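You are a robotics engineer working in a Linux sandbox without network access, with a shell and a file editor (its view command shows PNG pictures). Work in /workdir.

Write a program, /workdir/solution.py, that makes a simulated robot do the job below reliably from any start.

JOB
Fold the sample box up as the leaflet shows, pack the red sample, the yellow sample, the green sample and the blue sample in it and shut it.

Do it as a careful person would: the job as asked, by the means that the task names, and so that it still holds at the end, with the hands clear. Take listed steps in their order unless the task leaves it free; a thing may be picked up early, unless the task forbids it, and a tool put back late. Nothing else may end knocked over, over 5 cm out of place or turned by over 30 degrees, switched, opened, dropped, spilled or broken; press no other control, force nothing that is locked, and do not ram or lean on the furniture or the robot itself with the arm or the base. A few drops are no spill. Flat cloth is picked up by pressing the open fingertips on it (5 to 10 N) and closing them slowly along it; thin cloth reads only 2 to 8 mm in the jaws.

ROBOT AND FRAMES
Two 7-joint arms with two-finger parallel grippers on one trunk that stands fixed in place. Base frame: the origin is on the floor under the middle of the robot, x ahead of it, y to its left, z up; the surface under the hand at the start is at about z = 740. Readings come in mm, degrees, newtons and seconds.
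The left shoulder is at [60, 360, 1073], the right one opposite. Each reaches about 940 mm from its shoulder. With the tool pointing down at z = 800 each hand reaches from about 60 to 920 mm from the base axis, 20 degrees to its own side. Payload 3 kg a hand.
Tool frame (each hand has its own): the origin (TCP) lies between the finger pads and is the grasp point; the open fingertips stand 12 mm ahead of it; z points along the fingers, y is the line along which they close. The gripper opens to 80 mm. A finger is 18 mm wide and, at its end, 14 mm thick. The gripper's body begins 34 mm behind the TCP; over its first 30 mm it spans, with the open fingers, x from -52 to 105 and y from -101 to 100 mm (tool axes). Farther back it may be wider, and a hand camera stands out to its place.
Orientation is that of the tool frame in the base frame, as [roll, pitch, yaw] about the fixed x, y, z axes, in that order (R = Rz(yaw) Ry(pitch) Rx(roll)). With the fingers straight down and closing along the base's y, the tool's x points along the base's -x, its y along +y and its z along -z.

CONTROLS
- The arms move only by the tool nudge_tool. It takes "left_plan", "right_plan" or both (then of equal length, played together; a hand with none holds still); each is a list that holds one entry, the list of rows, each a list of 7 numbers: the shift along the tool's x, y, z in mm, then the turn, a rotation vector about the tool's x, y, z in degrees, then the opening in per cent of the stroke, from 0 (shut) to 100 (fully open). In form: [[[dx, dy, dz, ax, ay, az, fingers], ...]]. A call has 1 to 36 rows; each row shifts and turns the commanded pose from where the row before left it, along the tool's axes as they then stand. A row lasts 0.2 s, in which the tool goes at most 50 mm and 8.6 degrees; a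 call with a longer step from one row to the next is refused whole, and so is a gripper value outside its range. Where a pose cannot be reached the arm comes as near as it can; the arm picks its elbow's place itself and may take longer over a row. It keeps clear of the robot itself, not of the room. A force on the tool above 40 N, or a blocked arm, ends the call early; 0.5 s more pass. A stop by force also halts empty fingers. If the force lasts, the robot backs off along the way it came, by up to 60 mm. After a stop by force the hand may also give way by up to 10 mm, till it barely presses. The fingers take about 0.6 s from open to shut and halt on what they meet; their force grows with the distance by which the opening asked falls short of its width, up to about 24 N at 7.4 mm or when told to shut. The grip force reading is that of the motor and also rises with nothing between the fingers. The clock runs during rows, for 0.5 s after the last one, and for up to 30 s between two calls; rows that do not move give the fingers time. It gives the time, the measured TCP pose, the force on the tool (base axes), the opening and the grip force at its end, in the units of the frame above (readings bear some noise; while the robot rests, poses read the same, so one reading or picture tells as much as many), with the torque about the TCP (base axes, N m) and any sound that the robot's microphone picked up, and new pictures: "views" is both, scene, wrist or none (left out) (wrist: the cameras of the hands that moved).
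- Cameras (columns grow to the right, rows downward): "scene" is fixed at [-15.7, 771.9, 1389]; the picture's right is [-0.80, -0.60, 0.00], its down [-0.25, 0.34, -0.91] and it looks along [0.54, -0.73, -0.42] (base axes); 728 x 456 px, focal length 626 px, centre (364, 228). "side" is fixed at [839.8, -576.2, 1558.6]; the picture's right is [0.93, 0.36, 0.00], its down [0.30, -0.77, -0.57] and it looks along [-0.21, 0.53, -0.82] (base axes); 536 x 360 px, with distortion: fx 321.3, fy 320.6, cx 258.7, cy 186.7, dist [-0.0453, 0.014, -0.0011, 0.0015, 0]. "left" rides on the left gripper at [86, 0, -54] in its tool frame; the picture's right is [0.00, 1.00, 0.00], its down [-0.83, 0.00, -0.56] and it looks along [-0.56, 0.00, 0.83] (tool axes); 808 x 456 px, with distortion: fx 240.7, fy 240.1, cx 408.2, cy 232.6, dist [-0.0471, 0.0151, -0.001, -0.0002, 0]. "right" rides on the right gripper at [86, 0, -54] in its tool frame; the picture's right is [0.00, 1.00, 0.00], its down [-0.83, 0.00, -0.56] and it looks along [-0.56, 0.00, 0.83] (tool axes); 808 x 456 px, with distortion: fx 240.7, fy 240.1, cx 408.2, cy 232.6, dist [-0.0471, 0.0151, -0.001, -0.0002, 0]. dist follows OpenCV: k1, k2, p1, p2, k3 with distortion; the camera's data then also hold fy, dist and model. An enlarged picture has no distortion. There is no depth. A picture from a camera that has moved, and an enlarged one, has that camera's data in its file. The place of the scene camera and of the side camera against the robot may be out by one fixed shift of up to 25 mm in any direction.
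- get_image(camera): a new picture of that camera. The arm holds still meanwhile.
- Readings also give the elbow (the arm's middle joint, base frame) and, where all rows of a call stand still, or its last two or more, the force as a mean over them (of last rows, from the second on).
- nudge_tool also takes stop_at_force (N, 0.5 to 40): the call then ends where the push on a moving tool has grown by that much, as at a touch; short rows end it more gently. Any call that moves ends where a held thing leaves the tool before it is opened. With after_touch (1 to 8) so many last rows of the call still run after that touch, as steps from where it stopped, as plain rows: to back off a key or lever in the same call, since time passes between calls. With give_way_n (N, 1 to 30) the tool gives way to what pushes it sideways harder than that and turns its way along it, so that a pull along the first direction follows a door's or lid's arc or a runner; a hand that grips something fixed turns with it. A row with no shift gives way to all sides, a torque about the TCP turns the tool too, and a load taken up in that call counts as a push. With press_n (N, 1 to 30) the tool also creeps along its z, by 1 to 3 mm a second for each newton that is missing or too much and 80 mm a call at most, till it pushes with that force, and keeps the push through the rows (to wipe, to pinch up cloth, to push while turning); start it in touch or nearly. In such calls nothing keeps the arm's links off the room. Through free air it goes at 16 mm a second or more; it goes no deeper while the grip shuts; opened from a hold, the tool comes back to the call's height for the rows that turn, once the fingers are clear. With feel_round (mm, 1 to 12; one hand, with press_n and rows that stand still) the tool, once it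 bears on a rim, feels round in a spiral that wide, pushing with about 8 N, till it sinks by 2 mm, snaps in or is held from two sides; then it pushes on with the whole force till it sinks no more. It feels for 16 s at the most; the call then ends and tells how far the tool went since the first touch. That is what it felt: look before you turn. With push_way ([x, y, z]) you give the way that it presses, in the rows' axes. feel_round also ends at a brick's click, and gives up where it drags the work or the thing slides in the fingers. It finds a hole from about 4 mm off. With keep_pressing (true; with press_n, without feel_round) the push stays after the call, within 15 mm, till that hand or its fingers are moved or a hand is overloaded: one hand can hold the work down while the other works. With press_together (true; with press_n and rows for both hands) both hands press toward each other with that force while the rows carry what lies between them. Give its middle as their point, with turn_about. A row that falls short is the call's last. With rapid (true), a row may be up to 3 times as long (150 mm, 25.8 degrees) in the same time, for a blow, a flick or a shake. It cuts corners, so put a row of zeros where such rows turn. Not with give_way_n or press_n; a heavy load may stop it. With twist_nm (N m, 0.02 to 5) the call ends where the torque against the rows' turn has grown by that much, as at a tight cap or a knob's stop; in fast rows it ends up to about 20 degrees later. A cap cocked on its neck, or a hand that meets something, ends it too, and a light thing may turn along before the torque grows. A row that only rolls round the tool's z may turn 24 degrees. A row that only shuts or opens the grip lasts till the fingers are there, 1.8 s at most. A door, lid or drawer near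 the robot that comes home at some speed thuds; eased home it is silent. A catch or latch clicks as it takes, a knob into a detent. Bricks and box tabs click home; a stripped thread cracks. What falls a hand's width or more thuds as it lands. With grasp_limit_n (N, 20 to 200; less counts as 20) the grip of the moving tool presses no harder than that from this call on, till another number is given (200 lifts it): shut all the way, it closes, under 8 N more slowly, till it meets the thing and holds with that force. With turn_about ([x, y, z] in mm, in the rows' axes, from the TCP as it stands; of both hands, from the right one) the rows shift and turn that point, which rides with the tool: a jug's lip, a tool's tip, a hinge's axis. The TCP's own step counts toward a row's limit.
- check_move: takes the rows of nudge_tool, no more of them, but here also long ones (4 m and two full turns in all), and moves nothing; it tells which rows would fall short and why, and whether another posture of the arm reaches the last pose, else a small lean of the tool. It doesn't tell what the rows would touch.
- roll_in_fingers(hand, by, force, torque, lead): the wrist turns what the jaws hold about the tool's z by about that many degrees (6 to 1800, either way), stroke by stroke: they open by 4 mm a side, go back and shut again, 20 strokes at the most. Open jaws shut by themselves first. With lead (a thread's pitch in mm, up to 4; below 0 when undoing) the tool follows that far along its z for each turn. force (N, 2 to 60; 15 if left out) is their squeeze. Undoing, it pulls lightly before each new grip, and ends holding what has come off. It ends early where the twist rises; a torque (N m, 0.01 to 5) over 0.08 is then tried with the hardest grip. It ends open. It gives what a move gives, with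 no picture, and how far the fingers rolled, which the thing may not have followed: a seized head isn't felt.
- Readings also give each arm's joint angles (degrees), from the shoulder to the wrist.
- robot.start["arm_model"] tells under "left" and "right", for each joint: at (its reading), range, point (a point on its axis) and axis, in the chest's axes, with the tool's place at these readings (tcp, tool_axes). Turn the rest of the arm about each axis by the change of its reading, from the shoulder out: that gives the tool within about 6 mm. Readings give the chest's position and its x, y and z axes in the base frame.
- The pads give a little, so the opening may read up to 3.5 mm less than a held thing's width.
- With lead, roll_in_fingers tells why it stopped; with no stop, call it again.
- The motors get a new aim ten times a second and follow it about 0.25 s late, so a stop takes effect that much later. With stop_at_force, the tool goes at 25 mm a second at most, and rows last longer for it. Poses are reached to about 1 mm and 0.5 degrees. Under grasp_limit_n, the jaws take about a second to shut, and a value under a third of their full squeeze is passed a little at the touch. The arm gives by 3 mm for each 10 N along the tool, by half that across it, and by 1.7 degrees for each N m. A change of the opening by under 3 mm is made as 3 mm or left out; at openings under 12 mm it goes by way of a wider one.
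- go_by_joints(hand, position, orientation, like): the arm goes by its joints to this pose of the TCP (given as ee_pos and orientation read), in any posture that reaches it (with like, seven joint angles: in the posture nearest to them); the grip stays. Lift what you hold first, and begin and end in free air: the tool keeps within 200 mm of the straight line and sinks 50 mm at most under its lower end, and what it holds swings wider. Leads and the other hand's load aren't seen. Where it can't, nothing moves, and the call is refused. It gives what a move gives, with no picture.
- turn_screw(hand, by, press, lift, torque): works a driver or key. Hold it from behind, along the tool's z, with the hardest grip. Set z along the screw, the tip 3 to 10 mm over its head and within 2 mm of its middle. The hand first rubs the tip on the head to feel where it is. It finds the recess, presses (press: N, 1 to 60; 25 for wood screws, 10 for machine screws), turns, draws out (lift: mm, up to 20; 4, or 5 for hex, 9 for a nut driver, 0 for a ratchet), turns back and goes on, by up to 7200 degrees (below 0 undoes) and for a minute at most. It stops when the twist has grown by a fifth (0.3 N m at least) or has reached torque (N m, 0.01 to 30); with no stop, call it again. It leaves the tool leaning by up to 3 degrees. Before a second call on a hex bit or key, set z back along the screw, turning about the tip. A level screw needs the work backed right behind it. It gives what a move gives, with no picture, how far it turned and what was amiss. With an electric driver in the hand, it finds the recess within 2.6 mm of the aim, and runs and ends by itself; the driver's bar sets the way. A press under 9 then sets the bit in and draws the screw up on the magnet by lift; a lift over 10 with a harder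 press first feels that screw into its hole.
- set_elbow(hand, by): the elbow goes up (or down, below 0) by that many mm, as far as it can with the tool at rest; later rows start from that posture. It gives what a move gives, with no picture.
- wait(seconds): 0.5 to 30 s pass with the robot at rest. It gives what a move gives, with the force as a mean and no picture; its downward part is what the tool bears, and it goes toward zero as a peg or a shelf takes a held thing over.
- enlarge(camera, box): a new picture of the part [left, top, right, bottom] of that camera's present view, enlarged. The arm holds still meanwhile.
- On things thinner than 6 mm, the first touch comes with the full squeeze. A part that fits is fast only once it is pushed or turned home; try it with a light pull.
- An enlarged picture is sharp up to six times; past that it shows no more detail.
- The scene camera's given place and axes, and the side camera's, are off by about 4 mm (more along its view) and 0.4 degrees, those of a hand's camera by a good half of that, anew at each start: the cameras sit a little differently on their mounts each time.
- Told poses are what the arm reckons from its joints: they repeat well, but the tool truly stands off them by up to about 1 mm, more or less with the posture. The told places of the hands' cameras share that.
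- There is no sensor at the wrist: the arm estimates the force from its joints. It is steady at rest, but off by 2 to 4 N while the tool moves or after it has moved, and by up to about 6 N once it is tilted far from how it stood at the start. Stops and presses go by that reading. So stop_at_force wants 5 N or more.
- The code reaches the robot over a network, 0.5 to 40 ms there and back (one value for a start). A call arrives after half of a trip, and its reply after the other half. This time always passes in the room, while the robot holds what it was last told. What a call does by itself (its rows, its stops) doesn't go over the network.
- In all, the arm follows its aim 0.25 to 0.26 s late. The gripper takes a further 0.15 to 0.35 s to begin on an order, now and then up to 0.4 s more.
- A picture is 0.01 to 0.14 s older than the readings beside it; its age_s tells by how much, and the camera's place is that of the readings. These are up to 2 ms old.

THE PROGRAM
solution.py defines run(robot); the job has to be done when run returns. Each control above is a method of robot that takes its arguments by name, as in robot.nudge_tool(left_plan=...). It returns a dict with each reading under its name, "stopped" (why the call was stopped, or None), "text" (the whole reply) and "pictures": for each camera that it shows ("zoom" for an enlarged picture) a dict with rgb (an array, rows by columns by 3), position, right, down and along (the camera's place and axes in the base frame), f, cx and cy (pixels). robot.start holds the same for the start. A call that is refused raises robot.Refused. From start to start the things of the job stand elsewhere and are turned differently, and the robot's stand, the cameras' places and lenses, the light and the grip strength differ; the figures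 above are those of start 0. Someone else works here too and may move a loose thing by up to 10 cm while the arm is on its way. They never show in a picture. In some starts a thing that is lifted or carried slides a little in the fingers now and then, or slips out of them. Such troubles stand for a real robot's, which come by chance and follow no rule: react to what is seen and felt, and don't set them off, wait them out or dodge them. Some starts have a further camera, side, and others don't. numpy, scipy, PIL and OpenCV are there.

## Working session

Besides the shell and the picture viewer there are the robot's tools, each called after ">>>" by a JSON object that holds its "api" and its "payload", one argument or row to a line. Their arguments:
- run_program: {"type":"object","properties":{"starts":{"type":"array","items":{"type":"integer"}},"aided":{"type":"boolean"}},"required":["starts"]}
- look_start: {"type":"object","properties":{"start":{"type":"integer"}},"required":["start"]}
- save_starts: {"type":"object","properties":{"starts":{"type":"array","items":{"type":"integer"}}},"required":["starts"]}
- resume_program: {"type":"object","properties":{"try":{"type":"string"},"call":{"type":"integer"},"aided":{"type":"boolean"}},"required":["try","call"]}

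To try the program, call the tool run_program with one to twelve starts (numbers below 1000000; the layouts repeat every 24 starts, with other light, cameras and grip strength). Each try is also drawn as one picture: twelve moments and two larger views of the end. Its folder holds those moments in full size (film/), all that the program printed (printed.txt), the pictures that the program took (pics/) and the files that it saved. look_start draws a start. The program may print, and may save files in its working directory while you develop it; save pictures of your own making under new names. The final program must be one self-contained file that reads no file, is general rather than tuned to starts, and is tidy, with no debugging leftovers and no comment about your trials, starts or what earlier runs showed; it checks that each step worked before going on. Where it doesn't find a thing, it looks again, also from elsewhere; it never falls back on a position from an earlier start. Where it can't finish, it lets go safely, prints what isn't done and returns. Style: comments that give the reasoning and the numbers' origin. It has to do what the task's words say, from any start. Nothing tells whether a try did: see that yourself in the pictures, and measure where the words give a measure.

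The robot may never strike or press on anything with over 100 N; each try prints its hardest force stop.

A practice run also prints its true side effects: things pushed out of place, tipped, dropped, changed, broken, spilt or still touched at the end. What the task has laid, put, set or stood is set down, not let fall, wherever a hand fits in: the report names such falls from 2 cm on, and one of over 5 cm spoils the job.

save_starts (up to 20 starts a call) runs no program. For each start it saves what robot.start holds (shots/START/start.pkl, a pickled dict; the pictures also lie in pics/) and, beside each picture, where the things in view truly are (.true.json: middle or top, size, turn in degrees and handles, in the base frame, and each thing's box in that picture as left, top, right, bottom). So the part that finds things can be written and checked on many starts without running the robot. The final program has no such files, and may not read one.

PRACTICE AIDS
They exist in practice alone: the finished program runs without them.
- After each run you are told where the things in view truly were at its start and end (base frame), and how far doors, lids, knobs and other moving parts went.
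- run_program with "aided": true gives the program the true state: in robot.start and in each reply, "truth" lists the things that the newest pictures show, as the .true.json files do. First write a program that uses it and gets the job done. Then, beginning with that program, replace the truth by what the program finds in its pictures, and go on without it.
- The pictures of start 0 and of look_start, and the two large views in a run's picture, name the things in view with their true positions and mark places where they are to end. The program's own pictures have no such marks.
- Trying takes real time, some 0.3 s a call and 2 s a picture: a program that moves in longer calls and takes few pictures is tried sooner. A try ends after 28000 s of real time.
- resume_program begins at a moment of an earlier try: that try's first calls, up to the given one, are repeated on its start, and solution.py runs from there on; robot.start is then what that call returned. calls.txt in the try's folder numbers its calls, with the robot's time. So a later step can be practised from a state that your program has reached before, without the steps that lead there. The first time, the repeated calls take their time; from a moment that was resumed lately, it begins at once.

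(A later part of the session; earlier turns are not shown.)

>>> {"api": "run_program", "payload": {
  "starts": [2,11,4,13,16,6],
  "aided": true
}}

```text
start 2: the program ran to its end; ended at 1410 s after 728 calls; force stops 0; side effects: none; picture: runs/073_start2/film.png
truly, at the start (base frame, mm): sample box middle [629.0, -302.0, 741.0], turned -164.0 degrees; red sample middle [556.0, 10.0, 755.0], turned -87.0 degrees; sample box inside top [630.0, -304.0, 743.0], turned -164.0 degrees; yellow sample middle [594.0, -89.0, 755.0], turned 4.0 degrees; green sample middle [769.0, -119.0, 755.0], turned 101.0 degrees; blue sample middle [848.0, -84.0, 755.0], turned 35.0 degrees; sample box right side middle [520.0, -334.0, 741.0], turned to 0.0 degrees (shut 90.0, open 0.0); sample box right back ear middle [546.0, -424.0, 741.0], turned to 0.0 degrees (shut 90.0, open 0.0); sample box right front ear middle [493.0, -241.0, 741.0], turned to -0.0 degrees (shut 90.0, open 0.0); piston needle middle [397.0, 110.0, 772.0], turned 90.0 degrees; sample box right lid wing middle [581.0, -510.0, 741.0], turned to 0.0 degrees (shut 90.0, open 0.0); sample box back wall middle [656.0, -393.0, 741.0], turned to -0.0 degrees (shut 90.0, open 0.0); piston needle middle [397.0, 160.0, 772.0], turned 90.0 degrees; sample box inner wall middle [589.0, -162.0, 741.0], turned to 0.0 degrees (shut 90.0, open 0.0); sample box front wall middle [603.0, -211.0, 741.0], turned to -0.0 degrees (shut 90.0, open 0.0); sample box lid middle [680.0, -478.0, 741.0], turned to -0.0 degrees (shut 90.0, open 0.0)
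truly, at the end (base frame, mm): sample box middle [595.0, -229.0, 741.0], turned 180.0 degrees; red sample middle [635.0, -253.0, 758.0], turned 180.0 degrees; sample box inside top [595.0, -230.0, 743.0], turned 180.0 degrees; yellow sample middle [637.0, -206.0, 758.0], turned 180.0 degrees; green sample middle [556.0, -253.0, 758.0], turned -180.0 degrees; blue sample middle [556.0, -206.0, 758.0], turned 0.0 degrees; sample box lid middle [595.0, -236.0, 784.0], turned to 95.0 degrees (shut 90.0, open 0.0); sample box back wall middle [594.0, -301.0, 764.0], turned to 87.4 degrees (shut 90.0, open 0.0); sample box right back ear middle [529.0, -297.0, 764.0], turned to 89.4 degrees (shut 90.0, open 0.0); sample box right lid wing middle [509.0, -233.0, 767.0], turned to 96.3 degrees (shut 90.0, open 0.0); sample box wall top middle [595.0, -160.0, 787.0], turned to 80.6 degrees (shut 90.0, open 0.0); sample box left back ear middle [660.0, -297.0, 764.0], turned to 89.5 degrees (shut 90.0, open 0.0); sample box right side middle [503.0, -228.0, 764.0], turned to 90.5 degrees (shut 90.0, open 0.0); sample box left lid wing middle [680.0, -234.0, 767.0], turned to 94.9 degrees (shut 90.0, open 0.0); sample box inner wall middle [595.0, -164.0, 765.0], turned to 98.4 degrees (shut 90.0, open 0.0); sample box lid flap middle [595.0, -168.0, 763.0], turned to 84.7 degrees (shut 90.0, open 0.0)
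truly, parts that move: sample box right side turns from 90 (shut) to 0 (open) degrees: 0 at the start, -1.3 to 155.1 on the way, 90.5 at the end; sample box right back ear turns from 90 (shut) to 0 (open) degrees: 0 at the start, -60.3 to 164.5 on the way, 89.4 at the end; sample box right front ear turns from 90 (shut) to 0 (open) degrees: -0 at the start, -60.3 to 151.3 on the way, 89.6 at the end; sample box right lid wing turns from 90 (shut) to 0 (open) degrees: 0 at the start, 0 to 162.1 on the way, 96.3 at the end; sample box back wall turns from 90 (shut) to 0 (open) degrees: -0 at the start, -1.4 to 90.6 on the way, 87.4 at the end; sample box inner wall turns from 90 (shut) to 0 (open) degrees: 0 at the start, -0.7 to 108.8 on the way, 98.4 at the end; sample box front wall turns from 90 (shut) to 0 (open) degrees: -0 at the start, -0.5 to 90.7 on the way, 89.4 at the end; sample box lid turns from 90 (shut) to 0 (open) degrees: -0 at the start, -1.6 to 95 on the way, 95 at the end

start 11: the program ran to its end; ended at 1322 s after 670 calls; force stops 2, the hardest at 198 N; side effects: none; picture: runs/073_start11/film.png
truly, at the start (base frame, mm): sample box middle [699.0, -31.0, 741.0], turned 165.0 degrees; red sample middle [600.0, 188.0, 755.0], turned -114.0 degrees; sample box inside top [698.0, -33.0, 743.0], turned 165.0 degrees; yellow sample middle [681.0, 185.0, 755.0], turned -86.0 degrees; green sample middle [916.0, 159.0, 755.0], turned 11.0 degrees; blue sample middle [762.0, 209.0, 755.0], turned -173.0 degrees; piston needle middle [447.0, 360.0, 772.0], turned 90.0 degrees; piston needle middle [447.0, 310.0, 772.0], turned 90.0 degrees; sample box lid middle [653.0, -209.0, 741.0], turned to -0.0 degrees (shut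 90.0, open 0.0); piston needle middle [447.0, 410.0, 772.0], turned 90.0 degrees; sample box back wall middle [675.0, -123.0, 741.0], turned to -0.0 degrees (shut 90.0, open 0.0); sample box right lid wing middle [551.0, -186.0, 741.0], turned to 0.0 degrees (shut 90.0, open 0.0); sample box lid flap middle [632.0, -291.0, 741.0], turned to 0.0 degrees (shut 90.0, open 0.0); valve spring middle [399.0, 360.0, 760.0], turned 90.0 degrees; sample box right back ear middle [565.0, -94.0, 741.0], turned to 0.0 degrees (shut 90.0, open 0.0); valve spring middle [399.0, 310.0, 760.0], turned 90.0 degrees
truly, at the end (base frame, mm): sample box middle [620.0, -155.0, 741.0], turned -180.0 degrees; red sample middle [658.0, -179.0, 758.0], turned 180.0 degrees; sample box inside top [620.0, -157.0, 743.0], turned -180.0 degrees; yellow sample middle [662.0, -135.0, 758.0], turned 180.0 degrees; green sample middle [670.0, -63.0, 755.0], turned 0.0 degrees; blue sample middle [762.0, 209.0, 755.0], turned -173.0 degrees; sample box lid flap middle [620.0, -342.0, 883.0], turned to 76.2 degrees (shut 90.0, open 0.0); sample box right lid wing middle [535.0, -296.0, 835.0], turned to 95.0 degrees (shut 90.0, open 0.0); sample box lid middle [620.0, -305.0, 821.0], turned to 0.5 degrees (shut 90.0, open 0.0); sample box left lid wing middle [706.0, -295.0, 835.0], turned to 96.1 degrees (shut 90.0, open 0.0); blue bonnet middle [463.0, 490.0, 770.0], turned 90.0 degrees; piston needle middle [447.0, 410.0, 772.0], turned 90.0 degrees; valve seat middle [383.0, 543.0, 752.0], turned 90.0 degrees; valve seat middle [383.0, 485.0, 752.0], turned 90.0 degrees; paint strainer middle [383.0, 660.0, 766.0], turned 90.0 degrees; piston needle middle [447.0, 360.0, 772.0], turned 90.0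 degrees
truly, parts that move: sample box lid turns from 90 (shut) to 0 (open) degrees: -0 at the start, -2.8 to 12.8 on the way, 0.5 at the end; sample box back wall turns from 90 (shut) to 0 (open) degrees: -0 at the start, -6.6 to 45.1 on the way, 44.8 at the end; sample box right lid wing turns from 90 (shut) to 0 (open) degrees: 0 at the start, 0 to 159.9 on the way, 95 at the end; sample box lid flap turns from 90 (shut) to 0 (open) degrees: 0 at the start, 0 to 129.2 on the way, 76.2 at the end; sample box right back ear turns from 90 (shut) to 0 (open) degrees: 0 at the start, -27.9 to 165.3 on the way, 89.7 at the end; sample box right front ear turns from 90 (shut) to 0 (open) degrees: -0 at the start, -27.9 to 151.5 on the way, 89.6 at the end; sample box right side turns from 90 (shut) to 0 (open) degrees: 0 at the start, -2.3 to 146.5 on the way, 88.8 at the end; sample box inner wall turns from 90 (shut) to 0 (open) degrees: 0 at the start, -0.9 to 107.3 on the way, 97.9 at the end

start 4: the program ran to its end; ended at 1254 s after 632 calls; force stops 1, the hardest at 40 N; side effects: none; picture: runs/073_start4/film.png
truly, at the start (base frame, mm): sample box middle [725.0, -115.0, 741.0], turned -167.0 degrees; red sample middle [603.0, 107.0, 755.0], turned -53.0 degrees; sample box inside top [725.0, -117.0, 743.0], turned -167.0 degrees; yellow sample middle [762.0, 138.0, 755.0], turned -68.0 degrees; green sample middle [630.0, 212.0, 755.0], turned 126.0 degrees; blue sample middle [922.0, 167.0, 755.0], turned -140.0 degrees; piston needle middle [447.0, 360.0, 772.0], turned 90.0 degrees; piston needle middle [447.0, 410.0, 772.0], turned 90.0 degrees; piston needle middle [447.0, 310.0, 772.0], turned 90.0 degrees; sample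 box right back ear middle [636.0, -233.0, 741.0], turned to 0.0 degrees (shut 90.0, open 0.0); sample box right side middle [614.0, -142.0, 741.0], turned to 0.0 degrees (shut 90.0, open 0.0); sample box back wall middle [747.0, -207.0, 741.0], turned to -0.0 degrees (shut 90.0, open 0.0); blue bonnet middle [463.0, 490.0, 770.0], turned 90.0 degrees; needle stand middle [423.0, 360.0, 757.0], turned -90.0 degrees; sample box right lid wing middle [667.0, -320.0, 741.0], turned to 0.0 degrees (shut 90.0, open 0.0); sample box lid middle [767.0, -294.0, 741.0], turned to -0.0 degrees (shut 90.0, open 0.0)
truly, at the end (base frame, mm): sample box middle [618.0, -148.0, 741.0], turned -180.0 degrees; red sample middle [659.0, -171.0, 758.0], turned 1.0 degrees; sample box inside top [618.0, -150.0, 743.0], turned -180.0 degrees; yellow sample middle [660.0, -125.0, 758.0], turned 0.0 degrees; green sample middle [580.0, -171.0, 758.0], turned -179.0 degrees; blue sample middle [922.0, 167.0, 755.0], turned -140.0 degrees; sample box lid flap middle [620.0, -337.0, 883.0], turned to 74.4 degrees (shut 90.0, open 0.0); sample box right lid wing middle [533.0, -290.0, 834.0], turned to 92.8 degrees (shut 90.0, open 0.0); piston needle middle [447.0, 310.0, 772.0], turned 90.0 degrees; piston needle middle [447.0, 360.0, 772.0], turned 90.0 degrees; sample box lid middle [620.0, -299.0, 820.0], turned to 0.4 degrees (shut 90.0, open 0.0); piston needle middle [447.0, 410.0, 772.0], turned 90.0 degrees; needle stand middle [423.0, 360.0, 757.0], turned -90.0 degrees; sample box wall top middle [618.0, -80.0, 787.0], turned to 85.3 degrees (shut 90.0, open 0.0); sample box front wall middle [618.0, -76.0, 764.0], turned to 89.4 degrees (shut 90.0, open 0.0); sample box left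 lid wing middle [705.0, -288.0, 834.0], turned to 96.4 degrees (shut 90.0, open 0.0)
truly, parts that move: sample box right back ear turns from 90 (shut) to 0 (open) degrees: 0 at the start, -47.5 to 166.6 on the way, 91.2 at the end; sample box right side turns from 90 (shut) to 0 (open) degrees: 0 at the start, -2 to 151.5 on the way, 90 at the end; sample box back wall turns from 90 (shut) to 0 (open) degrees: -0 at the start, -2 to 45.3 on the way, 44.6 at the end; sample box right lid wing turns from 90 (shut) to 0 (open) degrees: 0 at the start, 0 to 156.3 on the way, 92.8 at the end; sample box lid turns from 90 (shut) to 0 (open) degrees: -0 at the start, -2.7 to 12.6 on the way, 0.4 at the end; sample box inner wall turns from 90 (shut) to 0 (open) degrees: 0 at the start, -0.7 to 109.6 on the way, 93.7 at the end; sample box right front ear turns from 90 (shut) to 0 (open) degrees: -0 at the start, -47.5 to 154.5 on the way, 89.6 at the end; sample box wall top turns from 90 (shut) to 0 (open) degrees: -0 at the start, -0 to 98.5 on the way, 85.3 at the end

start 13: the program ran to its end; ended at 431 s after 230 calls; force stops 1, the hardest at 46 N; side effects: none; picture: runs/073_start13/film.png
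truly, at the start (base frame, mm): sample box middle [686.0, -272.0, 741.0], turned 169.0 degrees; red sample middle [631.0, -23.0, 755.0], turned -105.0 degrees; sample box inside top [686.0, -274.0, 743.0], turned 169.0 degrees; yellow sample middle [768.0, -55.0, 755.0], turned 66.0 degrees; green sample middle [836.0, -105.0, 755.0], turned 109.0 degrees; blue sample middle [709.0, 37.0, 755.0], turned -125.0 degrees; piston needle middle [447.0, 110.0, 772.0], turned 90.0 degrees; piston needle middle [447.0, 160.0, 772.0], turned 90.0 degrees; sample box right side middle [574.0, -250.0, 741.0], turned to 0.0 degrees (shut 90.0, open 0.0); piston needle middle [447.0, 210.0, 772.0], turned 90.0 degrees; sample box right back ear middle [557.0, -342.0, 741.0], turned to 0.0 degrees (shut 90.0, open 0.0); valve spring middle [399.0, 110.0, 760.0], turned 90.0 degrees; valve spring middle [399.0, 160.0, 760.0], turned 90.0 degrees; needle stand middle [423.0, 160.0, 757.0], turned -90.0 degrees; sample box right front ear middle [592.0, -155.0, 741.0], turned to -0.0 degrees (shut 90.0, open 0.0); valve spring middle [399.0, 210.0, 760.0], turned 90.0 degrees
truly, at the end (base frame, mm): sample box middle [664.0, -237.0, 742.0], turned -179.0 degrees; red sample middle [633.0, 12.0, 755.0], turned -179.0 degrees; sample box inside top [664.0, -239.0, 743.0], turned -179.0 degrees; yellow sample middle [768.0, -48.0, 755.0], turned 120.0 degrees; green sample middle [836.0, -105.0, 755.0], turned 109.0 degrees; blue sample middle [709.0, 37.0, 755.0], turned -125.0 degrees; sample box right back ear middle [559.0, -332.0, 759.0], turned to 0.0 degrees (shut 90.0, open 0.0); sample box back wall middle [665.0, -331.0, 742.0], turned to -0.0 degrees (shut 90.0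, open 0.0); sample box lid middle [665.0, -420.0, 742.0], turned to 0.0 degrees (shut 90.0, open 0.0); sample box left back ear middle [765.0, -329.0, 764.0], turned to -17.9 degrees (shut 90.0, open 0.0); sample box right side middle [558.0, -238.0, 759.0], turned to 51.2 degrees (shut 90.0, open 0.0); sample box right lid wing middle [562.0, -424.0, 742.0], turned to 0.0 degrees (shut 90.0, open 0.0); sample box left side middle [756.0, -236.0, 764.0], turned to 87.5 degrees (shut 90.0, open 0.0); piston needle middle [447.0, 160.0, 772.0], turned 90.0 degrees; sample box left lid wing middle [769.0, -422.0, 742.0], turned to 0.0 degrees (shut 90.0, open 0.0); piston needle middle [447.0, 110.0, 772.0], turned 90.0 degrees
truly, parts that move: sample box right side turns from 90 (shut) to 0 (open) degrees: 0 at the start, -2.1 to 76.9 on the way, 51.2 at the end; sample box right back ear turns from 90 (shut) to 0 (open) degrees: 0 at the start, 0 to 0 on the way, 0 at the end; sample box right front ear turns from 90 (shut) to 0 (open) degrees: -0 at the start, -0 to -0 on the way, 0 at the end; sample box back wall turns from 90 (shut) to 0 (open) degrees: -0 at the start, -0 to 0.3 on the way, -0 at the end; sample box lid turns from 90 (shut) to 0 (open) degrees: -0 at the start, -0 to -0 on the way, 0 at the end; sample box left back ear turns from 90 (shut) to 0 (open) degrees: 0 at the start, -40.4 to 0 on the way, -17.9 at the end; sample box left side turns from 90 (shut) to 0 (open) degrees: 0 at the start, 0 to 149.7 on the way, 87.5 at the end; sample box front wall turns from 90 (shut) to 0 (open) degrees: -0 at the start, -0 to 0.8 on the way, 0.3 at the end

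start 16: the program ran to its end; ended at 1130 s after 569 calls; force stops 1, the hardest at 40 N; side effects: none; picture: runs/073_start16/film.png
truly, at the start (base frame, mm): sample box middle [714.0, -124.0, 741.0], turned -179.0 degrees; red sample middle [554.0, 130.0, 755.0], turned -1.0 degrees; sample box inside top [714.0, -125.0, 743.0], turned -179.0 degrees; yellow sample middle [894.0, 58.0, 755.0], turned -73.0 degrees; green sample middle [542.0, 24.0, 755.0], turned 91.0 degrees; blue sample middle [835.0, 68.0, 755.0], turned 79.0 degrees; piston needle middle [397.0, 210.0, 772.0], turned 90.0 degrees; sample box right back ear middle [603.0, -220.0, 741.0], turned to 0.0 degrees (shut 90.0, open 0.0); sample box right lid wing middle [615.0, -312.0, 741.0], turned to 0.0 degrees (shut 90.0, open 0.0); piston needle middle [397.0, 260.0, 772.0], turned 90.0 degrees; sample box right side middle [600.0, -126.0, 741.0], turned to 0.0 degrees (shut 90.0, open 0.0); piston needle middle [397.0, 310.0, 772.0], turned 90.0 degrees; valve spring middle [349.0, 210.0, 760.0], turned 90.0 degrees; valve spring middle [349.0, 260.0, 760.0], turned 90.0 degrees; needle stand middle [373.0, 260.0, 757.0], turned -90.0 degrees; sample box back wall middle [716.0, -218.0, 741.0], turned to -0.0 degrees (shut 90.0, open 0.0)
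truly, at the end (base frame, mm): sample box middle [595.0, -249.0, 741.0], turned -180.0 degrees; red sample middle [635.0, -272.0, 758.0], turned 0.0 degrees; sample box inside top [595.0, -250.0, 743.0], turned -180.0 degrees; yellow sample middle [894.0, 58.0, 755.0], turned -73.0 degrees; green sample middle [542.0, 24.0, 755.0], turned 91.0 degrees; blue sample middle [835.0, 68.0, 755.0], turned 79.0 degrees; paint strainer middle [333.0, 560.0, 766.0], turned 90.0 degrees; blue bonnet middle [413.0, 390.0, 770.0], turned 90.0 degrees; valve seat middle [333.0, 443.0, 752.0], turned 90.0 degrees; sample box wall top middle [595.0, -180.0, 787.0], turned to 84.4 degrees (shut 90.0, open 0.0); valve seat middle [333.0, 385.0, 752.0], turned 90.0 degrees; sample box right front ear middle [532.0, -180.0, 764.0], turned to 89.6 degrees (shut 90.0, open 0.0); sample box front wall middle [595.0, -177.0, 764.0], turned to 89.4 degrees (shut 90.0, open 0.0); sample box inner wall middle [595.0, -184.0, 765.0], turned to 94.6 degrees (shut 90.0, open 0.0); piston needle middle [397.0, 310.0, 772.0], turned 90.0 degrees; sample box left front ear middle [658.0, -180.0, 764.0], turned to 89.6 degrees (shut 90.0, open 0.0)
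truly, parts that move: sample box right back ear turns from 90 (shut) to 0 (open) degrees: 0 at the start, -45.7 to 166.2 on the way, 90.2 at the end; sample box right lid wing turns from 90 (shut) to 0 (open) degrees: 0 at the start, 0 to 159 on the way, 94.4 at the end; sample box right side turns from 90 (shut) to 0 (open) degrees: 0 at the start, 0 to 151 on the way, 90 at the end; sample box back wall turns from 90 (shut) to 0 (open) degrees: -0 at the start, -1.3 to 45.4 on the way, 45.3 at the end; sample box lid turns from 90 (shut) to 0 (open) degrees: -0 at the start, -2.1 to 12.6 on the way, 0.6 at the end; sample box right front ear turns from 90 (shut) to 0 (open) degrees: -0 at the start, -45.7 to 152.3 on the way, 89.6 at the end; sample box lid flap turns from 90 (shut) to 0 (open) degrees: 0 at the start, 0 to 126.9 on the way, 74.8 at the end; sample box left back ear turns from 90 (shut) to 0 (open) degrees: 0 at the start, -30.3 to 167.8 on the way, 91.6 at the end

start 6: the program ran to its end; ended at 1319 s after 665 calls; force stops 0; side effects: none; picture: runs/073_start6/film.png
truly, at the start (base frame, mm): sample box middle [663.0, -309.0, 741.0], turned 165.0 degrees; red sample middle [542.0, 30.0, 755.0], turned -165.0 degrees; sample box inside top [663.0, -310.0, 743.0], turned 165.0 degrees; yellow sample middle [631.0, 20.0, 755.0], turned -38.0 degrees; green sample middle [535.0, -83.0, 755.0], turned -81.0 degrees; blue sample middle [639.0, -72.0, 755.0], turned 135.0 degrees; sample box right side middle [553.0, -279.0, 741.0], turned to 0.0 degrees (shut 90.0, open 0.0); sample box right back ear middle [529.0, -370.0, 741.0], turned to 0.0 degrees (shut 90.0, open 0.0); piston needle middle [397.0, 110.0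, 772.0], turned 90.0 degrees; sample box right front ear middle [577.0, -186.0, 741.0], turned to -0.0 degrees (shut 90.0, open 0.0); piston needle middle [397.0, 160.0, 772.0], turned 90.0 degrees; sample box right lid wing middle [515.0, -462.0, 741.0], turned to 0.0 degrees (shut 90.0, open 0.0); valve spring middle [349.0, 110.0, 760.0], turned 90.0 degrees; valve spring middle [349.0, 160.0, 760.0], turned 90.0 degrees; piston needle middle [397.0, 210.0, 772.0], turned 90.0 degrees; sample box back wall middle [639.0, -400.0, 741.0], turned to -0.0 degrees (shut 90.0, open 0.0)
truly, at the end (base frame, mm): sample box middle [597.0, -231.0, 741.0], turned -179.0 degrees; red sample middle [637.0, -252.0, 758.0], turned -179.0 degrees; sample box inside top [597.0, -232.0, 743.0], turned -179.0 degrees; yellow sample middle [638.0, -207.0, 758.0], turned -179.0 degrees; green sample middle [556.0, -254.0, 758.0], turned 1.0 degrees; blue sample middle [555.0, -208.0, 758.0], turned -179.0 degrees; sample box lid middle [597.0, -238.0, 786.0], turned to 93.3 degrees (shut 90.0, open 0.0); sample box back wall middle [598.0, -303.0, 764.0], turned to 87.3 degrees (shut 90.0, open 0.0); sample box right back ear middle [532.0, -300.0, 764.0], turned to 90.0 degrees (shut 90.0, open 0.0); sample box right lid wing middle [512.0, -236.0, 769.0], turned to 95.2 degrees (shut 90.0, open 0.0); sample box wall top middle [597.0, -162.0, 787.0], turned to 87.0 degrees (shut 90.0, open 0.0); sample box right side middle [506.0, -232.0, 764.0], turned to 90.6 degrees (shut 90.0, open 0.0); sample box left back ear middle [664.0, -298.0, 764.0], turned to 89.5 degrees (shut 90.0, open 0.0); sample box lid flap middle [597.0, -170.0, 767.0], turned to 86.3 degrees (shut 90.0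, open 0.0); sample box left lid wing middle [682.0, -234.0, 769.0], turned to 96.7 degrees (shut 90.0, open 0.0); sample box inner wall middle [597.0, -166.0, 765.0], turned to 92.1 degrees (shut 90.0, open 0.0)
truly, parts that move: sample box right side turns from 90 (shut) to 0 (open) degrees: 0 at the start, -0.2 to 154.3 on the way, 90.6 at the end; sample box right back ear turns from 90 (shut) to 0 (open) degrees: 0 at the start, -57.5 to 169.9 on the way, 90 at the end; sample box right front ear turns from 90 (shut) to 0 (open) degrees: -0 at the start, -57.5 to 152.4 on the way, 89.6 at the end; sample box right lid wing turns from 90 (shut) to 0 (open) degrees: 0 at the start, 0 to 160.2 on the way, 95.2 at the end; sample box back wall turns from 90 (shut) to 0 (open) degrees: -0 at the start, -0.5 to 90.6 on the way, 87.3 at the end; sample box front wall turns from 90 (shut) to 0 (open) degrees: -0 at the start, -0 to 90.8 on the way, 89.3 at the end; sample box lid turns from 90 (shut) to 0 (open) degrees: -0 at the start, -4.4 to 93.3 on the way, 93.3 at the end; sample box left back ear turns from 90 (shut) to 0 (open) degrees: 0 at the start, -35.2 to 165.8 on the way, 89.5 at the end
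```

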